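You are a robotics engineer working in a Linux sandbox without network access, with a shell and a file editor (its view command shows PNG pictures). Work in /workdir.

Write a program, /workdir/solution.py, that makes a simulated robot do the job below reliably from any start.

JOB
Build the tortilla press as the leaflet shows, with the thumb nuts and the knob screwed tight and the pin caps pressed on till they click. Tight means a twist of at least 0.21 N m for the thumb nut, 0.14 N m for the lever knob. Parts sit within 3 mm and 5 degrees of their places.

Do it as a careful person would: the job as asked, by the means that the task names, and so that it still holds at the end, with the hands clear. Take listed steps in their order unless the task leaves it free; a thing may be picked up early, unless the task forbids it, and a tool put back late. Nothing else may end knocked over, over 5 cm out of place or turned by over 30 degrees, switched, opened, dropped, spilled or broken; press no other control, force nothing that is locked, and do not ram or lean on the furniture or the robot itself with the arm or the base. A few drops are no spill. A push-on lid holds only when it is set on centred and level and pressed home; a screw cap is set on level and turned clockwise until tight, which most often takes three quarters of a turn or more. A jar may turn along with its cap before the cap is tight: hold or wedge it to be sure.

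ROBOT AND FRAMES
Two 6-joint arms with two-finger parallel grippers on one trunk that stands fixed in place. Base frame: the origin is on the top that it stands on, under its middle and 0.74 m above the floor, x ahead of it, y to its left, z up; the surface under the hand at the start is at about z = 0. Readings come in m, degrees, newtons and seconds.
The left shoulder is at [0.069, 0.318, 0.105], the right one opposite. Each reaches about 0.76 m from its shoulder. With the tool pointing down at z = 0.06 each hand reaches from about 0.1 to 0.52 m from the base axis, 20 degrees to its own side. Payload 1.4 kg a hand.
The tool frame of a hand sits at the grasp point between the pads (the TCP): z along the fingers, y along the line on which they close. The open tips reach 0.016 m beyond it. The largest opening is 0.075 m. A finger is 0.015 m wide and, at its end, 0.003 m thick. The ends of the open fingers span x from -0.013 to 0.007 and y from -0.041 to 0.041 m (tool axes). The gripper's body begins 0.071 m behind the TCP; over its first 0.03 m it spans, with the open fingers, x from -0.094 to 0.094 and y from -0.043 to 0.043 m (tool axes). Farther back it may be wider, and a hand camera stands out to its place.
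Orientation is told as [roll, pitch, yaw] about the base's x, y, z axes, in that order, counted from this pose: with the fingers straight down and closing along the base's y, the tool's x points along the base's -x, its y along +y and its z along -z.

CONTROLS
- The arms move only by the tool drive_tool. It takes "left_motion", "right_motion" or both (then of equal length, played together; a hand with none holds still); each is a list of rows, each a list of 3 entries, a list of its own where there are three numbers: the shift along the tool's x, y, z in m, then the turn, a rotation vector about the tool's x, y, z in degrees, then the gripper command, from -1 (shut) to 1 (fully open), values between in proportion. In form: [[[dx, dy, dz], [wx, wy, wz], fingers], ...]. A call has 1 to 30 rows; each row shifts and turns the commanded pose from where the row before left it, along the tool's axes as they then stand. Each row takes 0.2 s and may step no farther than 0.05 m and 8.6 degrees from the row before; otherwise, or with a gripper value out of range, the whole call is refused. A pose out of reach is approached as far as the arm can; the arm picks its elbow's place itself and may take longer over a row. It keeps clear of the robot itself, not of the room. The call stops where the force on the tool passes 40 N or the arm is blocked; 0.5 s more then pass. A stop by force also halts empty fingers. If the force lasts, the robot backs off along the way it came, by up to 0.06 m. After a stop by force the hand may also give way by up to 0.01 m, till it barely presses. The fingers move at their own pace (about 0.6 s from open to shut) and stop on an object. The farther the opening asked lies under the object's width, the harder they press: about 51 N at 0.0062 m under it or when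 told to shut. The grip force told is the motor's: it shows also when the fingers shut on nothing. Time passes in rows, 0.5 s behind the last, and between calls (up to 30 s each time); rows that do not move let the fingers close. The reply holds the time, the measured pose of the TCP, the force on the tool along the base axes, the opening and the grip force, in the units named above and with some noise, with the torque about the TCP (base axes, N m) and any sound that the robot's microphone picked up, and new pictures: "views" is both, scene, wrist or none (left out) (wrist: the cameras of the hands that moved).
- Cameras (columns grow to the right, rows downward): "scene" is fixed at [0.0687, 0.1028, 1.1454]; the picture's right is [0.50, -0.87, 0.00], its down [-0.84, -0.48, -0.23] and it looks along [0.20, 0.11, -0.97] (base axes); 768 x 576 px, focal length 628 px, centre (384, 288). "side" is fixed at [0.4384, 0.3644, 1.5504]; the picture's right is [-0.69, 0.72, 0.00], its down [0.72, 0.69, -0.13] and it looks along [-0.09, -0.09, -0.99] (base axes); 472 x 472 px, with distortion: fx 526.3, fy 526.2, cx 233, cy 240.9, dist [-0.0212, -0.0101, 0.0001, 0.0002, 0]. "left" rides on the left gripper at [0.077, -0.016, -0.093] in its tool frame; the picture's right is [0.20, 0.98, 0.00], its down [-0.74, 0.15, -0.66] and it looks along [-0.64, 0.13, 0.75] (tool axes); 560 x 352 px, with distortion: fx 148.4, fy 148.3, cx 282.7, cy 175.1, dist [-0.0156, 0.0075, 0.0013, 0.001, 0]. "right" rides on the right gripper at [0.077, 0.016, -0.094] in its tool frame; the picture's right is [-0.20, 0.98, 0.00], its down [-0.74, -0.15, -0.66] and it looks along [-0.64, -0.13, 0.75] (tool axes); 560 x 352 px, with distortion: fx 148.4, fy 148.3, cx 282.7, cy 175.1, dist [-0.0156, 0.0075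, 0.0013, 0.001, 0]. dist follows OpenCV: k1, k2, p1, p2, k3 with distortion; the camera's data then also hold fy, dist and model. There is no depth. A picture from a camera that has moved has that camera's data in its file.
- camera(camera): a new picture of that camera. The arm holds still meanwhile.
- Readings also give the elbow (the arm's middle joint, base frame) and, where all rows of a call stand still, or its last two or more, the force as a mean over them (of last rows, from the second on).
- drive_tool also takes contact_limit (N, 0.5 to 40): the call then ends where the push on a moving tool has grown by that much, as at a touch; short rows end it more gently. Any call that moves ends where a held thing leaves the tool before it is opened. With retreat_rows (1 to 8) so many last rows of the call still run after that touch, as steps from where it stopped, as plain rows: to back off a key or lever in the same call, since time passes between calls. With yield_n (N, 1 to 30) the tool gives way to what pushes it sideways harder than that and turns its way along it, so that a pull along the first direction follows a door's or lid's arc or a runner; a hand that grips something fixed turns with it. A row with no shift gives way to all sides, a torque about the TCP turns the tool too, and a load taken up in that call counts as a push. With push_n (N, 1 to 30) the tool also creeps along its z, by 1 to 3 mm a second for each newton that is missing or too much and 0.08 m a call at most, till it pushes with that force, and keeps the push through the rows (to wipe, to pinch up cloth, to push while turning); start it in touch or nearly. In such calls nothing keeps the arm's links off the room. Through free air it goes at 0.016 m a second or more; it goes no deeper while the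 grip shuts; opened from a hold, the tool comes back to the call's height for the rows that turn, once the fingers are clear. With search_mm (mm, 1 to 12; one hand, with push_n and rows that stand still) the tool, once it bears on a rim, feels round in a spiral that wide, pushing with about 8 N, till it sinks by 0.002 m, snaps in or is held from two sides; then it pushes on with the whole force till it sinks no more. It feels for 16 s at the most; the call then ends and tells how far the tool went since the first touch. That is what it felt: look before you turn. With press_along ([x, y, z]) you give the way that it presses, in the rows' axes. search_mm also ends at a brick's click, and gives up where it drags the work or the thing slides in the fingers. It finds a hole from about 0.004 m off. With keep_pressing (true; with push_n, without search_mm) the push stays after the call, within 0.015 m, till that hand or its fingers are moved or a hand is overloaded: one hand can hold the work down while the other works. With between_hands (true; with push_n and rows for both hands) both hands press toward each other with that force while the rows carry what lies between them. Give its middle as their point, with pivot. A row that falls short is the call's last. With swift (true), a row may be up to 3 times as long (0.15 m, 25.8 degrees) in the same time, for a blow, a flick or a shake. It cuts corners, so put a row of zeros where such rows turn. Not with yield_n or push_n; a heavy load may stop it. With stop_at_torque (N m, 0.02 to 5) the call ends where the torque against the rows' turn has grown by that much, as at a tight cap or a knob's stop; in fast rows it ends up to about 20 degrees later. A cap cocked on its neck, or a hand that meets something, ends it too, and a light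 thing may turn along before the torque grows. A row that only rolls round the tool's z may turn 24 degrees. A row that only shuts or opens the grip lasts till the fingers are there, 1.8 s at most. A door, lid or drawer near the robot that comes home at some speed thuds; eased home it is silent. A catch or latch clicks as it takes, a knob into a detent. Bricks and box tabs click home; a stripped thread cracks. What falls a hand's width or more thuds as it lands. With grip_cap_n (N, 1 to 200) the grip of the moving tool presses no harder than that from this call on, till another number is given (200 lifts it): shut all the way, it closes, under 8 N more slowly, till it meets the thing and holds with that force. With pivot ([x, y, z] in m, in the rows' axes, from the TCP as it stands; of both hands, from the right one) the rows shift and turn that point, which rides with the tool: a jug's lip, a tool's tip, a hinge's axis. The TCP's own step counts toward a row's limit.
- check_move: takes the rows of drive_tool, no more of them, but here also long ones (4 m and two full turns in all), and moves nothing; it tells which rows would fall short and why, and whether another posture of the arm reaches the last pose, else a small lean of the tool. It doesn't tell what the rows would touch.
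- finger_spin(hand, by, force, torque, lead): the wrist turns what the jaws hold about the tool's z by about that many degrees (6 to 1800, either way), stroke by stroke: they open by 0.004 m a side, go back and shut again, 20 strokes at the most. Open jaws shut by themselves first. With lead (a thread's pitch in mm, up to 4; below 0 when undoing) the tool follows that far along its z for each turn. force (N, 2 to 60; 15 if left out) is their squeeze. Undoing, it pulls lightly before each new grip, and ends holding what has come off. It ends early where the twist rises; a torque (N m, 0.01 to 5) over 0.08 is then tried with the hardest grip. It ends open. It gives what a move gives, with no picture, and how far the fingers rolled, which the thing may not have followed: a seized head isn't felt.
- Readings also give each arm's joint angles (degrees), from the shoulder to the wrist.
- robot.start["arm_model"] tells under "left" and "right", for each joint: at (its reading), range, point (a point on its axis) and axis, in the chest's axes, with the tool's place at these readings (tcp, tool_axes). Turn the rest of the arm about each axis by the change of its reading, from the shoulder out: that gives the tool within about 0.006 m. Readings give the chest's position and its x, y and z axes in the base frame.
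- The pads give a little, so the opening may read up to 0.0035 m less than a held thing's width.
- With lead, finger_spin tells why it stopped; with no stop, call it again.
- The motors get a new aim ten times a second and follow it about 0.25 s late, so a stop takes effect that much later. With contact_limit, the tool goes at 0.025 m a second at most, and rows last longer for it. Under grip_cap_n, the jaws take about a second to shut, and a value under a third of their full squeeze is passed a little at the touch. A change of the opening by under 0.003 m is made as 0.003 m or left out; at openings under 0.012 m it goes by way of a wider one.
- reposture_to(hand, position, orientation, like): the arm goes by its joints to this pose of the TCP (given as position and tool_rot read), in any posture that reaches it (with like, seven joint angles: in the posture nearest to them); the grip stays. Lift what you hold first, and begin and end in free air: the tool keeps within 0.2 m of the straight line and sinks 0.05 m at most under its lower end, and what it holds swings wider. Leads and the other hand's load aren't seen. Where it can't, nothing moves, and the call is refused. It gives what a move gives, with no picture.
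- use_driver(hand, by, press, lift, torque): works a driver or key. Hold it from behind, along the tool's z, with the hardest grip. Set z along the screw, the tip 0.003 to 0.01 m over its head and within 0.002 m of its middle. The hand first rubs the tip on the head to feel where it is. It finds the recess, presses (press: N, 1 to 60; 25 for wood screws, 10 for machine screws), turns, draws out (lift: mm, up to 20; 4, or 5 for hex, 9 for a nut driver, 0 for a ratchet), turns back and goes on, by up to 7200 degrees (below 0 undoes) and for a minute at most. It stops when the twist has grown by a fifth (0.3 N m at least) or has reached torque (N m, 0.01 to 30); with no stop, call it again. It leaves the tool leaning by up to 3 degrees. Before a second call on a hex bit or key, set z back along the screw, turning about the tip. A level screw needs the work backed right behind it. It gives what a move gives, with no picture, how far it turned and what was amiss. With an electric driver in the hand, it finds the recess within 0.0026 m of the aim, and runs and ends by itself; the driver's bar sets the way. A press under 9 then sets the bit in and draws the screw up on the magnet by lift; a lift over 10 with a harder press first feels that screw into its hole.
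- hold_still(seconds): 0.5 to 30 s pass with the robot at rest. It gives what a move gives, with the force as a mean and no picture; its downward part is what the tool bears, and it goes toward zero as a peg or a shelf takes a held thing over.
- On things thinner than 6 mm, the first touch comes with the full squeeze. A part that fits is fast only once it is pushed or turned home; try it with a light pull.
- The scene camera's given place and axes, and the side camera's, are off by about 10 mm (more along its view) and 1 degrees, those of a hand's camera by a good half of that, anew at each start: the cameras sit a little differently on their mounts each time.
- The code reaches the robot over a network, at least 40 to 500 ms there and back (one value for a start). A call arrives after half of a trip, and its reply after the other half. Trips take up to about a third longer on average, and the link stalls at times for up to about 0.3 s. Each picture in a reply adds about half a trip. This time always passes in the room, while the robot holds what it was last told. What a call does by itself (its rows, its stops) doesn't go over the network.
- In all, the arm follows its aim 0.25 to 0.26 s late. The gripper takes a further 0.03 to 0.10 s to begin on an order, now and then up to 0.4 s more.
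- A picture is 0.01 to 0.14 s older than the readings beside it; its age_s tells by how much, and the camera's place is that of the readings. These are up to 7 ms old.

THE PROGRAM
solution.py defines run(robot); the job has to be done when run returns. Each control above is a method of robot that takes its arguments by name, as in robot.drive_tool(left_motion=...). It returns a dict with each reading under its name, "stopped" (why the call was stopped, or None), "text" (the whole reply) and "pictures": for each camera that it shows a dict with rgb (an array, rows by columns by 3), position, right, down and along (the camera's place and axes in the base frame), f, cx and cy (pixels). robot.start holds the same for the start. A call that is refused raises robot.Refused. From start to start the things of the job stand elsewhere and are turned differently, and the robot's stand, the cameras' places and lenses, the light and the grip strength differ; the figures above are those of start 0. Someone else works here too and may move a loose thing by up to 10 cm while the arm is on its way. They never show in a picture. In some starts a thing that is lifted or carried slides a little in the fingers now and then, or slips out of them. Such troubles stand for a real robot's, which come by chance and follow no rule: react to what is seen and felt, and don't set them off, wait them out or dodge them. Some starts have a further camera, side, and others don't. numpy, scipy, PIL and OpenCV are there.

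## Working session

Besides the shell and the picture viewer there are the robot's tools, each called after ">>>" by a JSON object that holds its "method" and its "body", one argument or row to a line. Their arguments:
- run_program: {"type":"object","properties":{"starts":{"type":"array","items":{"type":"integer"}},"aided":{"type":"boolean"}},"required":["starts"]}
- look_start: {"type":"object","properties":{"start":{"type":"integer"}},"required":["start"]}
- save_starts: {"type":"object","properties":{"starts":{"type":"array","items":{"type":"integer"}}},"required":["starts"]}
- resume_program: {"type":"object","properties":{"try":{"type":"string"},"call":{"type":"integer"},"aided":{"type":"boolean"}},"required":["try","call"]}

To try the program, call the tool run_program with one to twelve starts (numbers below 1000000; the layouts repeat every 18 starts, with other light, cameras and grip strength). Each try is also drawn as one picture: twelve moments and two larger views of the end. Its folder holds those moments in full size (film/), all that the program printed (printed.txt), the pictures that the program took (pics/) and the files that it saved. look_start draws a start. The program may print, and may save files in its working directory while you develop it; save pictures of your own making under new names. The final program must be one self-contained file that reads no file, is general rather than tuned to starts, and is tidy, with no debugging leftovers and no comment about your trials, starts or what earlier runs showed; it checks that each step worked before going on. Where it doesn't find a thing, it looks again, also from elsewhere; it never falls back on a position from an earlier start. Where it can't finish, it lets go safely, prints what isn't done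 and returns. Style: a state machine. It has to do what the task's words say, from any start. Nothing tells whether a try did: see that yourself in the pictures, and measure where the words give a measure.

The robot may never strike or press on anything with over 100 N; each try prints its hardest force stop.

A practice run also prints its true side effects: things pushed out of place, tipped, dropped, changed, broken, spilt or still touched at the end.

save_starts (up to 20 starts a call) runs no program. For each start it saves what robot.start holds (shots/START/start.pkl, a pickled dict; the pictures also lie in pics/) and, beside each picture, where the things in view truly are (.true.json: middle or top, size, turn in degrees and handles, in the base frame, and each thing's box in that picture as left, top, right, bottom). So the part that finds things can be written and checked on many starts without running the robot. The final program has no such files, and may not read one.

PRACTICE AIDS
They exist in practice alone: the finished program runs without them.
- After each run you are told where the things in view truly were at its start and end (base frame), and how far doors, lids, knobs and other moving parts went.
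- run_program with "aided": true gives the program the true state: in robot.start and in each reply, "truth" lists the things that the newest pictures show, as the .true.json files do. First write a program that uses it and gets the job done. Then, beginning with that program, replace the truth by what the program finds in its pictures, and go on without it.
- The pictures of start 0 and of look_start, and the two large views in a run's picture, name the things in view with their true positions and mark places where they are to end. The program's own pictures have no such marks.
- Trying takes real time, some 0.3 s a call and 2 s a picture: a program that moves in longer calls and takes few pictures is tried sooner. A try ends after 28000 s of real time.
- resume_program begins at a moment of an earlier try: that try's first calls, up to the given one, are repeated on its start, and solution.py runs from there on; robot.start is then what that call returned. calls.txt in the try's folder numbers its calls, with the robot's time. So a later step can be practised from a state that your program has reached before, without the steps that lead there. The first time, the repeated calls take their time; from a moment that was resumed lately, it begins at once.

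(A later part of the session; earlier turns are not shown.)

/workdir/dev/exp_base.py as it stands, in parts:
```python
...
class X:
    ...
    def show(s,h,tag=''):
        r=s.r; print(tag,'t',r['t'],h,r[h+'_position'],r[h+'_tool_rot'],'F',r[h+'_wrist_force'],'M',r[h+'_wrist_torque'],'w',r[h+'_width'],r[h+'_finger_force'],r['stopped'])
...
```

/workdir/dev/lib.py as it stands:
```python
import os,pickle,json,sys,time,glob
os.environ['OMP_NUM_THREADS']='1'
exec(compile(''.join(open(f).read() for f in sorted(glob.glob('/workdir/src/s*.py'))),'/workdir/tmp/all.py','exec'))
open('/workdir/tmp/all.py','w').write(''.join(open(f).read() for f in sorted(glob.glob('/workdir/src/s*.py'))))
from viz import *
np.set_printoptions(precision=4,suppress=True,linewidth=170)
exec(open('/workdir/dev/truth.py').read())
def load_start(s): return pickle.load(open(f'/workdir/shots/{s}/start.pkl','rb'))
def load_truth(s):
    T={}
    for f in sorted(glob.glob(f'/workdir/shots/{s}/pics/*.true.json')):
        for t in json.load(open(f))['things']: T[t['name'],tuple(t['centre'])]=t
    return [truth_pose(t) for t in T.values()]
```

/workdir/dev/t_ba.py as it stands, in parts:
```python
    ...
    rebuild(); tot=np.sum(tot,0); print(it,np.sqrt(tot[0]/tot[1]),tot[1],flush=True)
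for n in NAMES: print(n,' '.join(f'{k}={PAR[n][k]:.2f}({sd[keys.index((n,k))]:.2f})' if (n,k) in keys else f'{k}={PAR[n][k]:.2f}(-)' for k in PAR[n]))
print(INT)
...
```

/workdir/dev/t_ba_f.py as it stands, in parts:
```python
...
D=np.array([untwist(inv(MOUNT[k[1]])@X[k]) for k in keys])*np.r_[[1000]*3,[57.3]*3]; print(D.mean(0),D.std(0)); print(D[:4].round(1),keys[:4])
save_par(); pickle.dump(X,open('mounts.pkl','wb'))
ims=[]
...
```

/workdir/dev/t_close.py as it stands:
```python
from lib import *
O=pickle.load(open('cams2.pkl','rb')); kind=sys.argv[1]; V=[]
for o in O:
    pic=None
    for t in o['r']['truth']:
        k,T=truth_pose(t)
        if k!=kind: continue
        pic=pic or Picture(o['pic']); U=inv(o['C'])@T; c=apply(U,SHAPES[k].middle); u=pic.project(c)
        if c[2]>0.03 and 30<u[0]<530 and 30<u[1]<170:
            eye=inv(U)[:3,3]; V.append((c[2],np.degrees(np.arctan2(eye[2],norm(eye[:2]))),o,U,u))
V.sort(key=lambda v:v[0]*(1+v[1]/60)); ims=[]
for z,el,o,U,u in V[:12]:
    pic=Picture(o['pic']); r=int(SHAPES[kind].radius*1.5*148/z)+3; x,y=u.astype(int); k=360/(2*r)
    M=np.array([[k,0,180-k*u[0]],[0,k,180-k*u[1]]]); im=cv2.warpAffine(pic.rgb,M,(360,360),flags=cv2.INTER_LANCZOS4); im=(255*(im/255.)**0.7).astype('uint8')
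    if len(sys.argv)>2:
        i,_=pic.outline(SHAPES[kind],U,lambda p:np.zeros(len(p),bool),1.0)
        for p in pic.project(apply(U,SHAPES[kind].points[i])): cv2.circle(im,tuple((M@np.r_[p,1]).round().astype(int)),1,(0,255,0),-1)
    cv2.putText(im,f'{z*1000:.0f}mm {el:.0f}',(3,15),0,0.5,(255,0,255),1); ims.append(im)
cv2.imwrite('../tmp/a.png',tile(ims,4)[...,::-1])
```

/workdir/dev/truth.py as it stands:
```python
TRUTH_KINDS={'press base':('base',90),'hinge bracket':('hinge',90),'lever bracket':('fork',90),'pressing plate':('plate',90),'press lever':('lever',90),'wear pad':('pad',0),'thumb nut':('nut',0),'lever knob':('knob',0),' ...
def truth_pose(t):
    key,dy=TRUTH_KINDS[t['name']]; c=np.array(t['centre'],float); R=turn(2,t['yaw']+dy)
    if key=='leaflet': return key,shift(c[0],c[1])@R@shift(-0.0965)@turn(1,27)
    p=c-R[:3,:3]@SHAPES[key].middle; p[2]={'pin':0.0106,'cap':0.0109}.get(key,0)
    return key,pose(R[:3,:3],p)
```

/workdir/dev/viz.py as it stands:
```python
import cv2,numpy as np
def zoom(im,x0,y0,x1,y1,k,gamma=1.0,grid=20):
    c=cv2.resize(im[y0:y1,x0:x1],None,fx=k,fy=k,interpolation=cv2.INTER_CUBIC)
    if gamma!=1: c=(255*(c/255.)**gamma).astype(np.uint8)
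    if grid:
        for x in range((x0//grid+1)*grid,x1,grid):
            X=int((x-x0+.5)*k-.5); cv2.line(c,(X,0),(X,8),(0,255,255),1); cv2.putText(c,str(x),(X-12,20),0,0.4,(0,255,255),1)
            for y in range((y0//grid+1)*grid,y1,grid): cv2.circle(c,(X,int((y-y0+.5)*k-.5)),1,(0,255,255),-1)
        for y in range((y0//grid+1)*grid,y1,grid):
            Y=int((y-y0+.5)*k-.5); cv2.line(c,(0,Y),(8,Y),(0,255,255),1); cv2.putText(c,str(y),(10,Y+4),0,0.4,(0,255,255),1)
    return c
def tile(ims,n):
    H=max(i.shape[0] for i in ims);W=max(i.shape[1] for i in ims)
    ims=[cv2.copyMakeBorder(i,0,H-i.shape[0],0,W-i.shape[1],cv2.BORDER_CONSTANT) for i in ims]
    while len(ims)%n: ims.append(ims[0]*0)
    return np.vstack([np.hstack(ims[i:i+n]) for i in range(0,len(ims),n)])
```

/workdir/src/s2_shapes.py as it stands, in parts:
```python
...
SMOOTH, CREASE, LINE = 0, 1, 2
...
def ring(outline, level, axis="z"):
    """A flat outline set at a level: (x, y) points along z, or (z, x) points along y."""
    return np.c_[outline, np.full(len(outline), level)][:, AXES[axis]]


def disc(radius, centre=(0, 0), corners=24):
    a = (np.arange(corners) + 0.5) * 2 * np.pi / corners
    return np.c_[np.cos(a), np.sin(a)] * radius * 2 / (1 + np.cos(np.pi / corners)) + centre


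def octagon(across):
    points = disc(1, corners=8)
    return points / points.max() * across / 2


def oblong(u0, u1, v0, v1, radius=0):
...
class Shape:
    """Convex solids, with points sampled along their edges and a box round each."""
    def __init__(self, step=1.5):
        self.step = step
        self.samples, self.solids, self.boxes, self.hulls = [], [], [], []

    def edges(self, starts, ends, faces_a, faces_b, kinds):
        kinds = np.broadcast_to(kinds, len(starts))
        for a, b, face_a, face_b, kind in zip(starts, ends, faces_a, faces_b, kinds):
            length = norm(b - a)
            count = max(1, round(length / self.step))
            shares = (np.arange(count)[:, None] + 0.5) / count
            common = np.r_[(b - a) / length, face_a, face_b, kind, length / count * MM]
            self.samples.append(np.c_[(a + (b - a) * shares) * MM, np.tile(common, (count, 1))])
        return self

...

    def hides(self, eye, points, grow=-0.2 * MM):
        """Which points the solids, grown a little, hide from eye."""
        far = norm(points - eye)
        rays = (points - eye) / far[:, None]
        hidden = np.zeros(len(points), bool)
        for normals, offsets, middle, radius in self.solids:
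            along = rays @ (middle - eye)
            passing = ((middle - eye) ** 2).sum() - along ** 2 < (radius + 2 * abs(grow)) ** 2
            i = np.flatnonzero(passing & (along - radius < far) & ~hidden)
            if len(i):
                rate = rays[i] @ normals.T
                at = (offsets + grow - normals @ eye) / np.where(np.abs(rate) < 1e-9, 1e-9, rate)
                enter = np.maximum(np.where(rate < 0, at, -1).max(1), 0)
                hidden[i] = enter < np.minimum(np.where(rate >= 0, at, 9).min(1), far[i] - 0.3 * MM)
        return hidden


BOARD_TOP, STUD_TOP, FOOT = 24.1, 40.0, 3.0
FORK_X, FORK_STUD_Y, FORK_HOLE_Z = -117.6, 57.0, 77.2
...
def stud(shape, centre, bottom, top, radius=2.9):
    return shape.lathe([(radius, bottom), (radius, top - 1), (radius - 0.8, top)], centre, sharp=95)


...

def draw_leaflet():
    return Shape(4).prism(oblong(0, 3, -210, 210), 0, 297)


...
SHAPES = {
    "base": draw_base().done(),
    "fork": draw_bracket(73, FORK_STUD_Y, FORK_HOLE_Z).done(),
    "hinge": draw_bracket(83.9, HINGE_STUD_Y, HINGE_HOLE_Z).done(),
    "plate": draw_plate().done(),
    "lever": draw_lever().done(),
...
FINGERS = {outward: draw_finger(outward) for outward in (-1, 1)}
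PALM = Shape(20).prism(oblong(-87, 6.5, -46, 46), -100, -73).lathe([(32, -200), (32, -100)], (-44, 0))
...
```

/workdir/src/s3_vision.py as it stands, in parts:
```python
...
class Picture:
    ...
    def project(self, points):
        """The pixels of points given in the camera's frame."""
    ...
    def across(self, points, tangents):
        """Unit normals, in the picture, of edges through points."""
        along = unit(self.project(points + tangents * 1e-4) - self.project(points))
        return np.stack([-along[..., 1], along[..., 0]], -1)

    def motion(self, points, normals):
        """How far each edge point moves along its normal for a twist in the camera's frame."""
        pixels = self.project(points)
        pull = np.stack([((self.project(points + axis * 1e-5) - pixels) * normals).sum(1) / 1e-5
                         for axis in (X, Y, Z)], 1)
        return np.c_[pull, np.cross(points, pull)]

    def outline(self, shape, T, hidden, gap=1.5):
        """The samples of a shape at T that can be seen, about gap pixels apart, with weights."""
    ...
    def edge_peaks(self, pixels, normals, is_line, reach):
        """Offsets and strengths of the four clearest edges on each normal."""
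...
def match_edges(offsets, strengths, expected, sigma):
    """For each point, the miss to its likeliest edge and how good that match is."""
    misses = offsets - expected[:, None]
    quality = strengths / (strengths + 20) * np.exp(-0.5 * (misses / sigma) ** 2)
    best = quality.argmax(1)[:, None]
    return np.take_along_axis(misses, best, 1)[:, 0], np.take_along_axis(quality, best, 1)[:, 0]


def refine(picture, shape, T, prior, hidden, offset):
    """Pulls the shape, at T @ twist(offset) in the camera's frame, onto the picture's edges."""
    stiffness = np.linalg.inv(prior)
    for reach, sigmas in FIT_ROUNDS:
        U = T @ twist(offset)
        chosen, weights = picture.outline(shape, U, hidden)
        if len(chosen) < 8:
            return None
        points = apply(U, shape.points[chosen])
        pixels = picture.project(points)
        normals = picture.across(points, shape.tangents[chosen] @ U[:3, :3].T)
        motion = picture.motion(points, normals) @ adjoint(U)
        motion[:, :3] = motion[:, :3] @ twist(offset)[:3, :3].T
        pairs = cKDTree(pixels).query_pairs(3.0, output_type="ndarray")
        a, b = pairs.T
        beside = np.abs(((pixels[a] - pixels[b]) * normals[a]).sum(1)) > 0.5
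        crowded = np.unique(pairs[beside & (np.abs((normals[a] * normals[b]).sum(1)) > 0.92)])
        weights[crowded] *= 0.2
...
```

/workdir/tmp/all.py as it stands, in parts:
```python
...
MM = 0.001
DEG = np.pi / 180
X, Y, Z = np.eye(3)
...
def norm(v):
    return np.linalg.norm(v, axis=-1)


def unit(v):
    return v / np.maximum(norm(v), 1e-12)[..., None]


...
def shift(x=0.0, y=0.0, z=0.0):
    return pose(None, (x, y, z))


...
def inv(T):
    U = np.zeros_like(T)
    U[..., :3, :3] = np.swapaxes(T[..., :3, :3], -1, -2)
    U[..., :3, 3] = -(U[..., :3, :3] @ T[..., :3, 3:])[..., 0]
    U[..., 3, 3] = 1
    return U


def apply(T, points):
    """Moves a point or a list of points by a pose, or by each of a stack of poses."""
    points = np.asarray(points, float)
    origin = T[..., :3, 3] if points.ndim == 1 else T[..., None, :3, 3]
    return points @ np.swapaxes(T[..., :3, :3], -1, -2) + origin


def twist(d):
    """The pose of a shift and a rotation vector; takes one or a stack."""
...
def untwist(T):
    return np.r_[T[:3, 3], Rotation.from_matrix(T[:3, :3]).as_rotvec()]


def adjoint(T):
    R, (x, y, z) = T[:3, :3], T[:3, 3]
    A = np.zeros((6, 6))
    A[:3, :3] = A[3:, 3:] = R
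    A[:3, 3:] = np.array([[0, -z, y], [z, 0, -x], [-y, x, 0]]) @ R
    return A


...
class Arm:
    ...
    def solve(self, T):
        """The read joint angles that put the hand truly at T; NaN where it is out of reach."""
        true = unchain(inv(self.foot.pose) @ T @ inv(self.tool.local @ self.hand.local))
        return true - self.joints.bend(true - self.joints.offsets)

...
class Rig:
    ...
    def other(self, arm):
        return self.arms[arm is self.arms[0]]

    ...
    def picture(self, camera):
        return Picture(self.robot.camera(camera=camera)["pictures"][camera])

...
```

View /workdir/tmp/a.png

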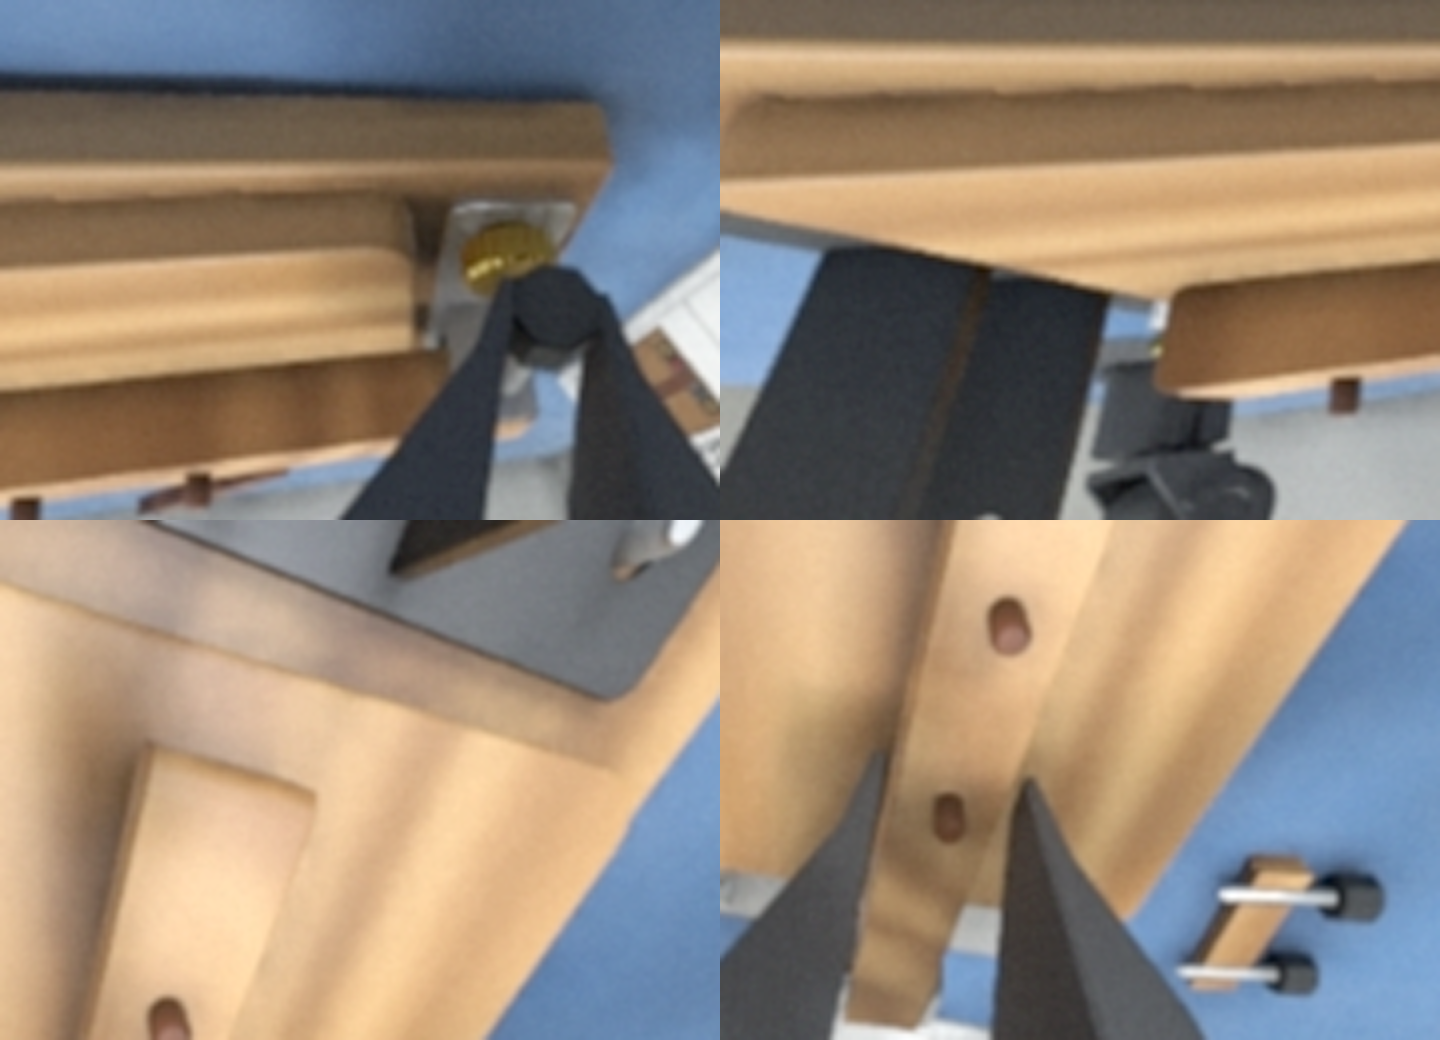

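```bash
cd /workdir; cp -r src /workdir/tmp/src_0830; python - <<'E'
s=open('src/s2_shapes.py').read()
a=s.index('    def edges(self'); b=s.index('    def hides(self')
s=s[:a]+'''    def edges(self, starts, ends, faces_a, faces_b, kinds, fillets=0.0):
        kinds, fillets = np.broadcast_to(kinds, len(starts)), np.broadcast_to(fillets, len(starts))
        for a, b, face_a, face_b, kind, fillet in zip(starts, ends, faces_a, faces_b, kinds, fillets):
            length = norm(b - a)
            count = max(1, round(length / self.step))
            shares = (np.arange(count)[:, None] + 0.5) / count
            common = np.r_[(b - a) / length, face_a, face_b, kind, length / count * MM, fillet * MM]
            self.samples.append(np.c_[(a + (b - a) * shares) * MM, np.tile(common, (count, 1))])
        return self

    def loft(self, rings, fillet=0.0, sharp=40, unseen=(), rounding=0.0):
        """A solid through rings of points; those numbered in unseen show no edge."""
        G = np.array(rings, float)
        H = np.roll(G, -1, 1)
        centre = G.mean((0, 1))
        sides = unit(np.cross(H[1:] - G[:-1], G[1:] - H[:-1]))
        outward = (G[1:] + H[1:] + G[:-1] + H[:-1]) / 4 - centre
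        sides *= np.sign((outward * sides).sum((1, 2)))[:, None, None]
        ends = [unit(np.cross(G[i] - G[i].mean(0), H[i] - G[i].mean(0)).sum(0)) for i in (0, -1)]
        ends = [e * np.sign(e @ (G[i].mean(0) - centre)) for e, i in zip(ends, (0, -1))]
        faces = [np.broadcast_to(ends[0], G[0].shape), *sides, np.broadcast_to(ends[1], G[0].shape)]
        runs = [(G[i], H[i], faces[i], faces[i + 1]) for i in range(len(G)) if i not in unseen]
        runs += [(G[i], G[i + 1], side, np.roll(side, 1, 0)) for i, side in enumerate(sides)]
        for a, b, face_a, face_b in runs:
            bend = (face_a * face_b).sum(1)
            self.edges(a, b, face_a, face_b, (bend < np.cos(sharp * DEG)) * CREASE, (bend < 0.3) * fillet)
        hull = G.reshape(-1, 3) * MM
        normals = np.vstack([sides.reshape(-1, 3), ends])
        low, high = hull.min(0), hull.max(0)
        middle = (low + high) / 2
        self.solids.append((normals, (hull @ normals.T).max(0), middle, norm(hull - middle).max()))
        self.boxes.append((middle, (high - low) / 2, rounding * MM))
        return self

    def prism(self, outline, a, b, axis="z", **options):
        return self.loft([ring(outline, a, axis), ring(outline, b, axis)], **options)

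    def lathe(self, profile, centre=(0, 0), axis="z", **options):
        rounding = max(r for r, _ in profile) if axis == "z" else 0
        rings = [ring(disc(r, centre), level, axis) for r, level in profile]
        return self.loft(rings, rounding=rounding, **options)

    def circle(self, radius, centre, level, facing, axis="z", kind=CREASE, corners=24):
        """The rim of a hole, or a drawn line, on a flat face."""
        G = ring(disc(radius, centre, corners), level, axis)
        face = ring(np.zeros((corners, 2)), facing, axis)
        return self.edges(G, np.roll(G, -1, 0), face, face, kind)

    def join(self, other, T):
        """Adds the edges and solids of another shape, standing at T."""
        R = T[:3, :3].T
        self.samples.append(np.c_[apply(T, other.points), other.tangents @ R, other.faces_a @ R,
                                  other.faces_b @ R, other.kinds, other.lengths, other.fillets])
        self.solids += [(normals @ R, offsets + normals @ R @ T[:3, 3], apply(T, middle), radius)
                        for normals, offsets, middle, radius in other.solids]
        return self

    def done(self):
        table = np.vstack(self.samples)
        self.points, self.tangents, self.faces_a, self.faces_b = np.split(table[:, :12], 4, 1)
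        self.kinds, self.lengths, self.fillets = table[:, 12:].T
        self.low, self.high = self.points.min(0), self.points.max(0)
        self.middle = (self.low + self.high) / 2
        self.radius = norm(self.points - self.middle).max()
        cells = np.round(self.points / min(0.014, self.radius / 2))
        self.skeleton = self.points[np.unique(cells, axis=0, return_index=True)[1]]
        return self

    def facing(self, eye):
        """Which samples lie on an outline or a crease as seen from eye."""
        sight = eye - self.points
        a, b = (sight * self.faces_a).sum(1) > 0, (sight * self.faces_b).sum(1) > 0
        return np.flatnonzero((a != b) | (a & (self.kinds != SMOOTH)))

    def rounded(self, chosen, eye):
        """Where on their fillets the chosen samples show."""
        points, face_a, face_b = self.points[chosen], self.faces_a[chosen], self.faces_b[chosen]
        a, b = (((eye - points) * face).sum(1, keepdims=True) for face in (face_a, face_b))
        normals = unit(np.where(a * b > 0, face_a + face_b, face_a * np.abs(b) + face_b * np.abs(a)))
        return points + self.fillets[chosen, None] * (normals - face_a - face_b)

'''+s[b:]
s=s.replace('self.samples, self.solids, self.boxes, self.hulls = [], [], [], []','self.samples, self.solids, self.boxes = [], [], []')
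open('src/s2_shapes.py','w').write(s)
s=open('src/s3_vision.py').read()
s=s.replace('points = apply(U, shape.points[chosen])\n        pixels = picture.project(points)','points = apply(U, shape.rounded(chosen, inv(U)[:3, 3]))\n        pixels = picture.project(points)')
open('src/s3_vision.py','w').write(s)
E
grep -n hulls src/*.py dev/*.py | head
cat > dev/par_shapes.py <<'E'
P0=dict(
 base=dict(hx=145,hy=95,cr=3,z0=0.5,top=25.8,f=1,ring=82.3,rx=1,fx=-117.6,fy=57,gx=118.9,gy=67.8,sr=2.9,st=41),
 bracket=dict(hx=18,fr=73,gr=84,cr=5.2,z0=0,foot=4,f=0.5,fe=0.5,ew=13.7,ec=4.6,ei=15,eo=19,ftop=91,gtop=49,fh=78,gh=36,hr=4.8,fhr=3.9,fy=57,gy=67.8),
 plate=dict(hx=90,hy=90,cr=12,z0=0,top=17,f=1,fr=1,r0=17,rt=49.8,x0=-74.8,x1=132,rw=14,rc=4,hz=36,hxx=118,hr=4.3,px=-9.9,pd=25,pr=3.75,pt=62),
 lever=dict(z0=0,top=22.5,hx=123.5,cr=4.5,hy=14,f=1,hz=11.7,hxx=-110,hr=4.3,sx=108.5,sr=2.9,st=33),
 pad=dict(hx=40,hy=14,cr=5,z0=0,top=17,f=0.7,hr=4.65,hd=25),
 nut=dict(r=13.8,z1=5,top=15,br=9.3,z0=0,f=0.7,hr=3.2,hz=15),
 knob=dict(br=10.9,z0=0,z1=16,r=17.8,z2=28,r3=16.5,z3=30,r4=9.3,z4=33,top=34,f=0.7),
 pin=dict(a=21.6,h=17,y0=0,f=0.7,r=3.9,t=45,l=53,rt=2.2),
 cap=dict(a=22,l=18,f=0.7,hr=5.2),
 rest=dict(hx=45,hy=12,z0=0,z1=8,top=13,g0=25.7,g1=34.3,f=0.5))
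PIN=dict(base=dict(hx=.2,hy=.2,st=.3),bracket=dict(hx=.2,fr=.2,gr=.2,ftop=.3,gtop=.3),plate=dict(hx=.2,hy=.2,pt=.3,x1=.3),lever=dict(hx=.2,hy=.2,st=.3),pad=dict(hx=.2,hy=.2,top=.3),nut=dict(r=.2,top=.3),knob=dict(top=.3,r=.2),pin=dict(y0=.01,l=.3,h=.3),cap=dict(l=.3),rest=dict(hx=.2,hy=.2,top=.3))
class O_: 
    def __init__(s,d): s.__dict__=d
def pdraw(kind,PAR):
    p=O_(PAR['bracket' if kind in('fork','hinge') else kind])
    if kind=='base':
        s=Shape(2.5).prism(oblong(-p.hx,p.hx,-p.hy,p.hy,p.cr),p.z0,p.top,fillet=p.f).circle(p.ring,(p.rx,0),p.top,1,kind=LINE,corners=96)
        for c in ((p.fx,p.fy),(p.fx,-p.fy),(p.gx,p.gy),(p.gx,-p.gy)): stud(s,c,p.top,p.st,p.sr)
    elif kind in('fork','hinge'):
        reach,sy,hz,top=(p.fr,p.fy,p.fh,p.ftop) if kind=='fork' else (p.gr,p.gy,p.gh,p.gtop)
        s=Shape().prism(oblong(-p.hx,p.hx,-reach,reach,p.cr),p.z0,p.foot,fillet=p.f); ear=oblong(p.foot,top,-p.ew,p.ew,(p.ec,0,0,p.ec))
        for side in(-1,1):
            s.circle(p.fhr,(0,side*sy),p.foot,1).prism(ear,side*p.ei,side*p.eo,'y',fillet=p.fe).circle(p.hr,(hz,0),side*p.ei,-side,'y').circle(p.hr,(hz,0),side*p.eo,side,'y')
    elif kind=='plate':
        s=Shape(2).prism(oblong(-p.hx,p.hx,-p.hy,p.hy,p.cr),p.z0,p.top,rounding=12,fillet=p.f).prism(oblong(p.r0,p.rt,p.x0,p.x1,(p.rc,p.rc,0,p.rc)),-p.rw,p.rw,'y',fillet=p.fr)
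        for side in(-1,1): s.circle(p.hr,(p.hz,p.hxx),side*p.rw,side,'y'); stud(s,(p.px+side*p.pd,0),p.rt,p.pt,p.pr)
    elif kind=='lever':
        s=Shape().prism(oblong(p.z0,p.top,-p.hx,p.hx,p.cr),-p.hy,p.hy,'y',fillet=p.f)
        for side in(-1,1): s.circle(p.hr,(p.hz,p.hxx),side*p.hy,side,'y')
        stud(s,(p.sx,0),p.top,p.st,p.sr)
    elif kind=='pad': s=Shape().prism(oblong(-p.hx,p.hx,-p.hy,p.hy,p.cr),p.z0,p.top,fillet=p.f).circle(p.hr,(-p.hd,0),p.top,1).circle(p.hr,(p.hd,0),p.top,1)
    elif kind=='nut': s=Shape().lathe([(p.r,p.z1),(p.r,p.top)],fillet=p.f).lathe([(p.br,p.z0),(p.br,p.z1)],unseen=(1,)).circle(p.hr,(0,0),p.hz,1,corners=12)
    elif kind=='knob': s=Shape().lathe([(p.br,p.z0),(p.br,p.z1)],unseen=(1,)).lathe([(p.r,p.z1),(p.r,p.z2),(p.r3,p.z3),(p.r4,p.z4),(1,p.top)],sharp=70,fillet=p.f)
    elif kind=='pin': s=Shape().prism(octagon(p.a),p.y0,p.h,'y',fillet=p.f).lathe([(p.r,0),(p.r,-p.t),(p.rt,-p.l)],axis='y',unseen=(0,))
    elif kind=='cap': s=Shape().prism(octagon(p.a),-p.l,0,'y',fillet=p.f).circle(p.hr,(0,0),0,1,'y')
    elif kind=='rest':
        s=Shape().prism(oblong(-p.hx,p.hx,-p.hy,p.hy),p.z0,p.z1,unseen=(1,),fillet=p.f)
        for a,b in((-p.hx,-p.g1),(-p.g0,p.g0),(p.g1,p.hx)): s.prism(oblong(a,b,-p.hy,p.hy),p.z1,p.top,unseen=(0,),fillet=p.f)
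    return s.done()
E
cat > dev/t_ba2.py <<'E'
from lib import *
import copy
exec(open('par_shapes.py').read())
O=pickle.load(open('cams2.pkl','rb')); XM=pickle.load(open('mounts.pkl','rb')); PAR=copy.deepcopy(P0)
KINDS=['base','hinge','fork','plate','lever','pad','nut','knob','cap','pin','rest']; G=lambda k:'bracket' if k in('fork','hinge') else k
OB={}
for o in O:
    for k,T,i in o['objs']:
        if k in KINDS and i not in OB:
            T=T.copy(); 
            if k in('pin','cap'): T[2,3]=0.011
            else: T[2,3]=0
            OB[i]=[k,T,T.copy()]
    o['C']=shift(z=0.0011)@o['C']; o['P']=Picture(o['pic']); o['hand']=inv(inv(o['C']))
ids=list(OB); keys=[(g,k) for g in PAR for k in PAR[g]]; n0=len(keys); n2=n0+6*len(ids)
def hand_solids(o):
    X_=XM[o['s'],o['h']]; H=inv(X_) if abs(X_[0,3]-0.077)<0.02 else X_
    return [(FINGERS[s],H@shift(y=s*o['w']/2)) for s in(-1,1)]+[(PALM,H)]
for it,(reach,sig) in enumerate(((4,1.5),(3,1),(3,1),(2.5,0.7),(2,0.6),(2,0.5),(2,0.5),(2,0.5),(2,0.5))):
    SH={k:pdraw(k,PAR) for k in KINDS}; DS={}
    for k in KINDS:
        DS[k]={}
        for key in PAR[G(k)]:
            for e in(1e-4,-1e-4):
                Q=copy.deepcopy(PAR); Q[G(k)][key]+=e; s=pdraw(k,Q)
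                if len(s.points)==len(SH[k].points): DS[k][key]=(s,e); break
    H=np.zeros((n2,n2)); g=np.zeros(n2); back=[]; tot={k:np.zeros(3) for k in KINDS}
    for o in O:
        pic=o['P']; V=inv(o['C']); items=[(SH[k],V@OB[i][1],k,i) for k,_,i in o['objs'] if k in KINDS]; bl=hand_solids(o); rows=[];R=[];W=[];Jc=[]
        for b,(s,T,k,i) in enumerate(items):
            sol=[(a,inv(U),apply(U,a.middle)) for a,U in [(a,U) for m,(a,U,_,_) in enumerate(items) if m!=b]+bl]
            def hidden(points):
                mask=np.zeros(len(points),bool); far=norm(points)
                for shape,U,middle in sol:
                    ahead=points@middle/far; near=~mask&(middle@middle-ahead**2<(shape.radius+.002)**2)&(ahead-shape.radius<far)
                    if near.any(): mask[near]=shape.hides(U[:3,3],apply(U,points[near]),0.001)
                return mask
            if norm(T[:3,3])>0.45: continue
            j,w=pic.outline(s,T,hidden)
            if len(j)<3: continue
            eye=inv(T)[:3,3]; loc=s.rounded(j,eye); Xp=apply(T,loc); nn=pic.across(Xp,s.tangents[j]@T[:3,:3].T); u=pic.project(Xp); E=pic.motion(Xp,nn)
            pairs=cKDTree(u).query_pairs(3.0,output_type='ndarray'); a,bb=pairs.T; off=np.abs(((u[a]-u[bb])*nn[a]).sum(1))
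            close=(off>0.5)&(np.abs((nn[a]*nn[bb]).sum(1))>0.9); crowd=np.ones(len(u)); crowd[pairs[close].ravel()]=0.05
            r,like=match_edges(*pic.edge_peaks(u,nn,s.kinds[j]==LINE,reach),np.zeros(len(u)),sig); J=np.zeros((len(j),n2))
            for key,(s2,e) in DS[k].items(): J[:,keys.index((G(k),key))]=(((s2.rounded(j,eye)-loc)/e@T[:3,:3].T)*E[:,:3]).sum(1)
            m=n0+6*ids.index(i); J[:,m:m+6]=E@adjoint(T); ww=w*like*crowd
            rows.append(J);R.append(r);W.append(ww);Jc.append(-E); tot[k]+=(ww@r**2,ww.sum(),(w*crowd).sum())
        if not rows: back.append(None); continue
        J,R,W,Jc=map(np.concatenate,(rows,R,W,Jc))
        A=np.linalg.inv(Jc.T@(Jc*W[:,None])+np.diag([1e4]*3+[1e2]*3)); use=np.flatnonzero(np.abs(J).sum(0)); J=J[:,use]; B=Jc.T@(J*W[:,None]); gc=Jc.T@(W*R)
        H[np.ix_(use,use)]+=J.T@(J*W[:,None])-B.T@A@B; g[use]+=J.T@(W*R)-B.T@A@gc; back.append((A,B,gc,use))
    for m,(n,k) in enumerate(keys):
        sd=PIN[n].get(k,0)*0.25 or 1.0; H[m,m]+=1/sd**2; g[m]+=(P0[n][k]-PAR[n][k])/sd**2
    for m,i in enumerate(ids):
        k,T,T0=OB[i]; sd=np.array([0.0003,0.0003,0.00001,0.0001,0.0001,0.008])
        if k in('pin','cap'): sd=np.array([0.003,0.003,0.0003,0.03,0.03,0.5])
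        if k in('nut','knob'): sd[5]=1e-4
        if k in('plate','lever'): sd[:2]=0.0006
        sl=slice(n0+6*m,n0+6*m+6); H[sl,sl]+=np.diag(1/sd**2); g[sl]-=untwist(inv(T0)@T)/sd**2
    x=np.linalg.solve(H,g)*1.3; sd=np.sqrt(np.diag(np.linalg.inv(H)))
    for m,(n,k) in enumerate(keys): PAR[n][k]+=x[m]
    for m,i in enumerate(ids): OB[i][1]=OB[i][1]@twist(x[n0+6*m:n0+6*m+6])
    for o,b in zip(O,back):
        if b: A,B,gc,use=b; o['C']=o['C']@twist(A@(gc-B@x[use]))
    print(it,' '.join(f'{k}:{np.sqrt(t[0]/t[1]):.3f}/{t[1]/t[2]:.2f}' for k,t in tot.items()),flush=True)
for n in PAR: print(n,' '.join(f'{k}={PAR[n][k]:.2f}({sd[keys.index((n,k))]:.2f})' for k in PAR[n]))
for i in ids:
    if OB[i][0] in('pin','cap'): print(OB[i][0],(OB[i][1][2,3]/MM).round(2),(OB[i][1][2,:3]/DEG).round(1))
for o in O: del o['P']; o['objs']=[(k,OB[i][1],i) for k,_,i in o['objs'] if k in KINDS]
pickle.dump(O,open('cams3.pkl','wb')); json.dump(PAR,open('par2.json','w'))
E
cd dev; python -c "
import pickle;X=pickle.load(open('mounts.pkl','rb'));print(list(X.items())[0])"; export OMP_NUM_THREADS=1 OPENBLAS_NUM_THREADS=1; time python t_ba2.py
```

```text
((4, 'right'), array([[-0.21176321, -0.73927519, -0.6392406 ,  0.07718312],
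       [ 0.9773196 , -0.1612939 , -0.13722495,  0.01695278],
       [-0.00165861, -0.65380156,  0.75666424, -0.0828758 ],
       [ 0.        ,  0.        ,  0.        ,  1.        ]]))
0 base:0.476/0.56 hinge:0.604/0.47 fork:0.606/0.47 plate:0.456/0.55 lever:0.420/0.53 pad:0.625/0.61 nut:0.522/0.54 knob:0.649/0.52 cap:0.571/0.45 pin:0.780/0.41 rest:0.464/0.55
1 base:0.339/0.55 hinge:0.304/0.48 fork:0.304/0.48 plate:0.204/0.56 lever:0.222/0.54 pad:0.212/0.66 nut:0.392/0.54 knob:0.321/0.55 cap:0.348/0.45 pin:0.471/0.41 rest:0.373/0.52
2 base:0.332/0.55 hinge:0.285/0.49 fork:0.290/0.48 plate:0.202/0.56 lever:0.211/0.54 pad:0.204/0.66 nut:0.381/0.54 knob:0.317/0.55 cap:0.340/0.45 pin:0.462/0.41 rest:0.324/0.53
3 base:0.279/0.53 hinge:0.248/0.47 fork:0.251/0.46 plate:0.186/0.55 lever:0.181/0.53 pad:0.190/0.64 nut:0.339/0.50 knob:0.287/0.53 cap:0.291/0.43 pin:0.382/0.37 rest:0.275/0.50
4 base:0.253/0.52 hinge:0.234/0.46 fork:0.233/0.45 plate:0.179/0.54 lever:0.168/0.53 pad:0.183/0.64 nut:0.320/0.48 knob:0.275/0.51 cap:0.273/0.42 pin:0.351/0.35 rest:0.250/0.49
5 base:0.225/0.50 hinge:0.217/0.45 fork:0.215/0.44 plate:0.169/0.53 lever:0.153/0.52 pad:0.174/0.62 nut:0.298/0.45 knob:0.260/0.49 cap:0.252/0.40 pin:0.315/0.33 rest:0.218/0.48
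6 base:0.220/0.50 hinge:0.216/0.45 fork:0.213/0.44 plate:0.169/0.53 lever:0.150/0.52 pad:0.174/0.62 nut:0.297/0.45 knob:0.260/0.49 cap:0.250/0.40 pin:0.312/0.33 rest:0.213/0.48
7 base:0.218/0.50 hinge:0.215/0.45 fork:0.213/0.44 plate:0.169/0.54 lever:0.148/0.52 pad:0.174/0.62 nut:0.297/0.45 knob:0.260/0.49 cap:0.250/0.40 pin:0.311/0.33 rest:0.213/0.48
8 base:0.217/0.50 hinge:0.215/0.45 fork:0.212/0.44 plate:0.169/0.54 lever:0.148/0.52 pad:0.174/0.62 nut:0.296/0.45 knob:0.259/0.49 cap:0.249/0.40 pin:0.311/0.33 rest:0.214/0.48
base hx=145.06(0.04) hy=95.23(0.03) cr=4.50(0.13) z0=-0.85(0.06) top=26.08(0.05) f=3.10(0.07) ring=82.01(0.02) rx=0.21(0.04) fx=-117.75(0.05) fy=56.93(0.04) gx=118.41(0.08) gy=67.80(0.06) sr=2.69(0.02) st=41.01(0.06)
bracket hx=17.99(0.02) fr=72.97(0.04) gr=84.00(0.04) cr=5.22(0.14) z0=0.77(0.07) foot=4.03(0.05) f=0.03(0.09) fe=0.20(0.07) ew=13.78(0.03) ec=4.68(0.10) ei=14.87(0.02) eo=18.71(0.02) ftop=91.09(0.05) gtop=49.10(0.06) fh=78.24(0.08) gh=36.32(0.11) hr=4.80(0.04) fhr=3.82(0.03) fy=57.07(0.09) gy=68.04(0.07)
plate hx=89.98(0.04) hy=90.02(0.04) cr=12.06(0.21) z0=1.09(0.11) top=17.24(0.10) f=0.16(0.20) fr=0.99(0.25) r0=18.08(0.12) rt=50.18(0.10) x0=-74.99(0.11) x1=132.03(0.07) rw=14.23(0.07) rc=4.74(0.27) hz=36.46(0.22) hxx=117.99(0.23) hr=4.40(0.14) px=-9.89(0.10) pd=25.03(0.07) pr=3.72(0.05) pt=61.92(0.07)
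lever z0=0.48(0.12) top=22.29(0.11) hx=123.49(0.05) cr=5.03(0.23) hy=14.02(0.04) f=0.55(0.17) hz=11.62(0.59) hxx=-109.85(0.57) hr=4.17(0.45) sx=106.67(0.16) sr=2.82(0.07) st=33.00(0.07)
pad hx=40.03(0.03) hy=14.06(0.03) cr=5.01(0.10) z0=0.84(0.07) top=17.13(0.05) f=0.05(0.08) hr=4.64(0.02) hd=25.02(0.04)
nut r=13.73(0.02) z1=4.94(0.08) top=14.53(0.05) br=8.30(0.34) z0=0.38(0.22) f=0.75(0.11) hr=3.11(0.04) hz=15.35(0.07)
knob br=10.63(0.07) z0=0.25(0.11) z1=16.29(0.21) r=17.68(0.03) z2=28.23(0.19) r3=16.47(0.13) z3=30.62(0.13) r4=9.21(0.71) z4=33.75(0.26) top=34.00(0.07) f=0.63(0.38)
pin a=21.74(0.08) h=17.08(0.07) y0=-0.00(0.00) f=0.86(0.14) r=2.40(0.04) t=44.92(0.67) l=52.99(0.07) rt=1.26(0.17)
cap a=21.98(0.05) l=18.06(0.06) f=0.94(0.10) hr=5.24(0.11)
rest hx=45.00(0.04) hy=12.00(0.04) z0=0.70(0.09) z1=8.00(1.00) top=12.98(0.06) g0=26.85(0.15) g1=33.09(0.12) f=-0.10(0.14)
pin 11.39 [ 0.9 -0.7 57.3]
pin 11.5 [ 0.7 -1.2 57.3]
cap 11.27 [ 0.   0.6 57.3]
cap 11.38 [ 0.2  0.9 57.3]
pin 11.41 [ 0.9 -1.9 57.3]
pin 11.51 [ 2.3 -1.8 57.2]
cap 11.31 [-0.3  0.7 57.3]
cap 11.27 [ 0.2  0.5 57.3]
real	1m5.448s
user	1m3.628s
sys	0m1.716s
```

```bash
cd /workdir; python - <<'E'
s=open('src/s2_shapes.py').read()
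a=s.index('BOARD_TOP, STUD_TOP, FOOT'); b=s.index('def draw_leaflet')
s=s[:a]+'''BOARD_TOP, STUD_TOP, FOOT = 26.0, 41.0, 4.0
FORK_X, FORK_STUD_Y, FORK_HOLE_Z = -118.0, 57.0, 78.0
HINGE_X, HINGE_STUD_Y, HINGE_HOLE_Z = 118.0, 68.0, 36.0
EAR_INSIDE, EAR_OUTSIDE, EAR_ABOVE_HOLE = 14.9, 18.7, 13.0
PLATE_HOLE_X, RIB_TOP, PEGS_X, PEG_TOP = 118.0, 50.0, -10.0, 62.0
PAD_TOP = 17.0
LEVER_HOLE_X, LEVER_HOLE_Z, LEVER_TOP, LEVER_STUD_X, LEVER_STUD_TOP = -110.0, 11.0, 22.0, 107.0, 33.0
SHANK, PIN_HEAD, CAP_LENGTH = 53.0, 17.0, 18.0
STUDS = [(x, side * y) for x, y in ((FORK_X, FORK_STUD_Y), (HINGE_X, HINGE_STUD_Y))
         for side in (1, -1)]


def stud(shape, centre, bottom, top, radius=2.8):
    profile = [(radius, bottom), (radius, top - 1), (radius - 0.8, top)]
    return shape.lathe(profile, centre, sharp=95, unseen=(0,))


def draw_base():
    shape = Shape(2.5).prism(oblong(-145.1, 145.1, -95.2, 95.2, 4.5), -0.8, BOARD_TOP, fillet=3)
    shape.circle(82, (0, 0), BOARD_TOP, 1, kind=LINE, corners=96)
    for centre in STUDS:
        stud(shape, centre, BOARD_TOP, STUD_TOP)
    return shape


def draw_bracket(reach, stud_y, hole_z):
    shape = Shape().prism(oblong(-18, 18, -reach, reach, 5.2), 0.6, FOOT)
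    ear = oblong(FOOT, hole_z + EAR_ABOVE_HOLE, -13.8, 13.8, (4.7, 0, 0, 4.7))
    for side in (-1, 1):
        shape.circle(3.8, (0, side * stud_y), FOOT, 1)
        shape.prism(ear, side * EAR_INSIDE, side * EAR_OUTSIDE, "y")
        shape.circle(4.8, (hole_z, 0), side * EAR_INSIDE, -side, "y")
        shape.circle(4.8, (hole_z, 0), side * EAR_OUTSIDE, side, "y")
    return shape


def draw_plate():
    shape = Shape(2).prism(oblong(-90, 90, -90, 90, 12), 0.9, 17.2, rounding=12)
    shape.prism(oblong(18, RIB_TOP, -75, 132, (4.7, 4.7, 0, 4.7)), -14.1, 14.1, "y", fillet=0.6)
    for side in (-1, 1):
        shape.circle(4.4, (HINGE_HOLE_Z, PLATE_HOLE_X), side * 14.1, side, "y")
        stud(shape, (PEGS_X + side * 25, 0), RIB_TOP, PEG_TOP, 3.75)
    return shape


def draw_lever():
    shape = Shape().prism(oblong(0.4, LEVER_TOP + 0.2, -123.5, 123.5, 5), -14, 14, "y", fillet=0.5)
    for side in (-1, 1):
        shape.circle(4.3, (LEVER_HOLE_Z, LEVER_HOLE_X), side * 14, side, "y")
    return stud(shape, (LEVER_STUD_X, 0), LEVER_TOP, LEVER_STUD_TOP)


def draw_pad():
    shape = Shape().prism(oblong(-40, 40, -14, 14, 5), 0.7, PAD_TOP, rounding=5)
    return shape.circle(4.65, (-25, 0), PAD_TOP, 1).circle(4.65, (25, 0), PAD_TOP, 1)


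def draw_nut():
    shape = Shape().lathe([(13.75, 5), (13.75, 14.6)], fillet=0.75)
    return shape.lathe([(8.5, 0.4), (8.5, 5)], unseen=(1,)).circle(3.1, (0, 0), 15.2, 1, corners=12)


def draw_knob():
    head = [(17.7, 16.3), (17.7, 28.2), (16.5, 30.6), (9.2, 33.7), (1, 34)]
    return Shape().lathe([(10.6, 0.3), (10.6, 16.3)], unseen=(1,)).lathe(head, sharp=70, fillet=0.6)


def draw_pin():
    """Its origin lies under the head; the shank points along -y."""
    shape = Shape().prism(octagon(21.8), 0, PIN_HEAD, "y", fillet=0.9)
    return shape.lathe([(3.9, 0), (3.9, -45), (2.2, -SHANK)], axis="y", unseen=(0,))


def draw_cap():
    """Its origin lies in the mouth, which faces +y."""
    return Shape().prism(octagon(22), -CAP_LENGTH, 0, "y", fillet=0.9).circle(5.2, (0, 0), 0, 1, "y")


def draw_rest():
    shape = Shape().prism(oblong(-45, 45, -12, 12), 0.7, 8, unseen=(1,))
    for a, b in ((-45, -33.5), (-26.5, 26.5), (33.5, 45)):
        shape.prism(oblong(a, b, -12, 12), 8, 13, unseen=(0,))
    return shape


'''+s[b:]
open('src/s2_shapes.py','w').write(s)
s=open('dev/truth.py').read()
s=s.replace("{'pin':0.0106,'cap':0.0109}","{'pin':0.0112,'cap':0.0111}"); open('dev/truth.py','w').write(s)
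E
cd dev; sed -i 's/cams2.pkl/cams3.pkl/' t_close.py; cat > t_lv.py <<'E'
from lib import *
O=pickle.load(open('cams3.pkl','rb')); V=[]
kind=sys.argv[1]; pt=np.array(eval(sys.argv[2]))*MM; rad=float(sys.argv[3])*MM; side=len(sys.argv)>4
for o in O:
    for k,T,i in o['objs']:
        if k!=kind: continue
        pic=Picture(o['pic']); U=inv(o['C'])@T; c=apply(U,pt); u=pic.project(c); eye=inv(U)[:3,3]-pt
        if c[2]>0.03 and 20<u[0]<540 and 20<u[1]<330 and not (210<u[0]<380 and u[1]>175): V.append((c[2]/(abs(unit(eye)[1])+.01 if side else 1),c[2],o,U,u))
V.sort(key=lambda v:v[0]); ims=[]
for _,z,o,U,u in V[:8]:
    pic=Picture(o['pic']); r=int(rad*148/z)+3; k=300/(2*r)
    M=np.array([[k,0,150-k*u[0]],[0,k,150-k*u[1]]]); im=cv2.warpAffine(pic.rgb,M,(300,300),flags=cv2.INTER_LANCZOS4); im=(255*(im/255.)**0.6).astype('uint8')
    i,_=pic.outline(SHAPES[kind],U,lambda p:np.zeros(len(p),bool),1.0)
    for p in pic.project(apply(U,SHAPES[kind].rounded(i,inv(U)[:3,3]))): cv2.circle(im,tuple((M@np.r_[p,1]).round().astype(int)),1,(0,255,0),-1)
    cv2.putText(im,f'{z*1000:.0f}mm {o["s"]}',(3,15),0,0.5,(255,0,255),1); ims.append(im)
cv2.imwrite(f'../tmp/{"b" if side else "a"}.png',tile(ims,4)[...,::-1])
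E
python t_lv.py lever "(107,0,28)" 22; python t_lv.py lever "(-110,0,11)" 25 s; python -c "
import cv2,numpy as np; cv2.imwrite('../tmp/a.png',np.vstack([cv2.imread('../tmp/a.png'),cv2.imread('../tmp/b.png')]))"
```

```text
(no output)
```

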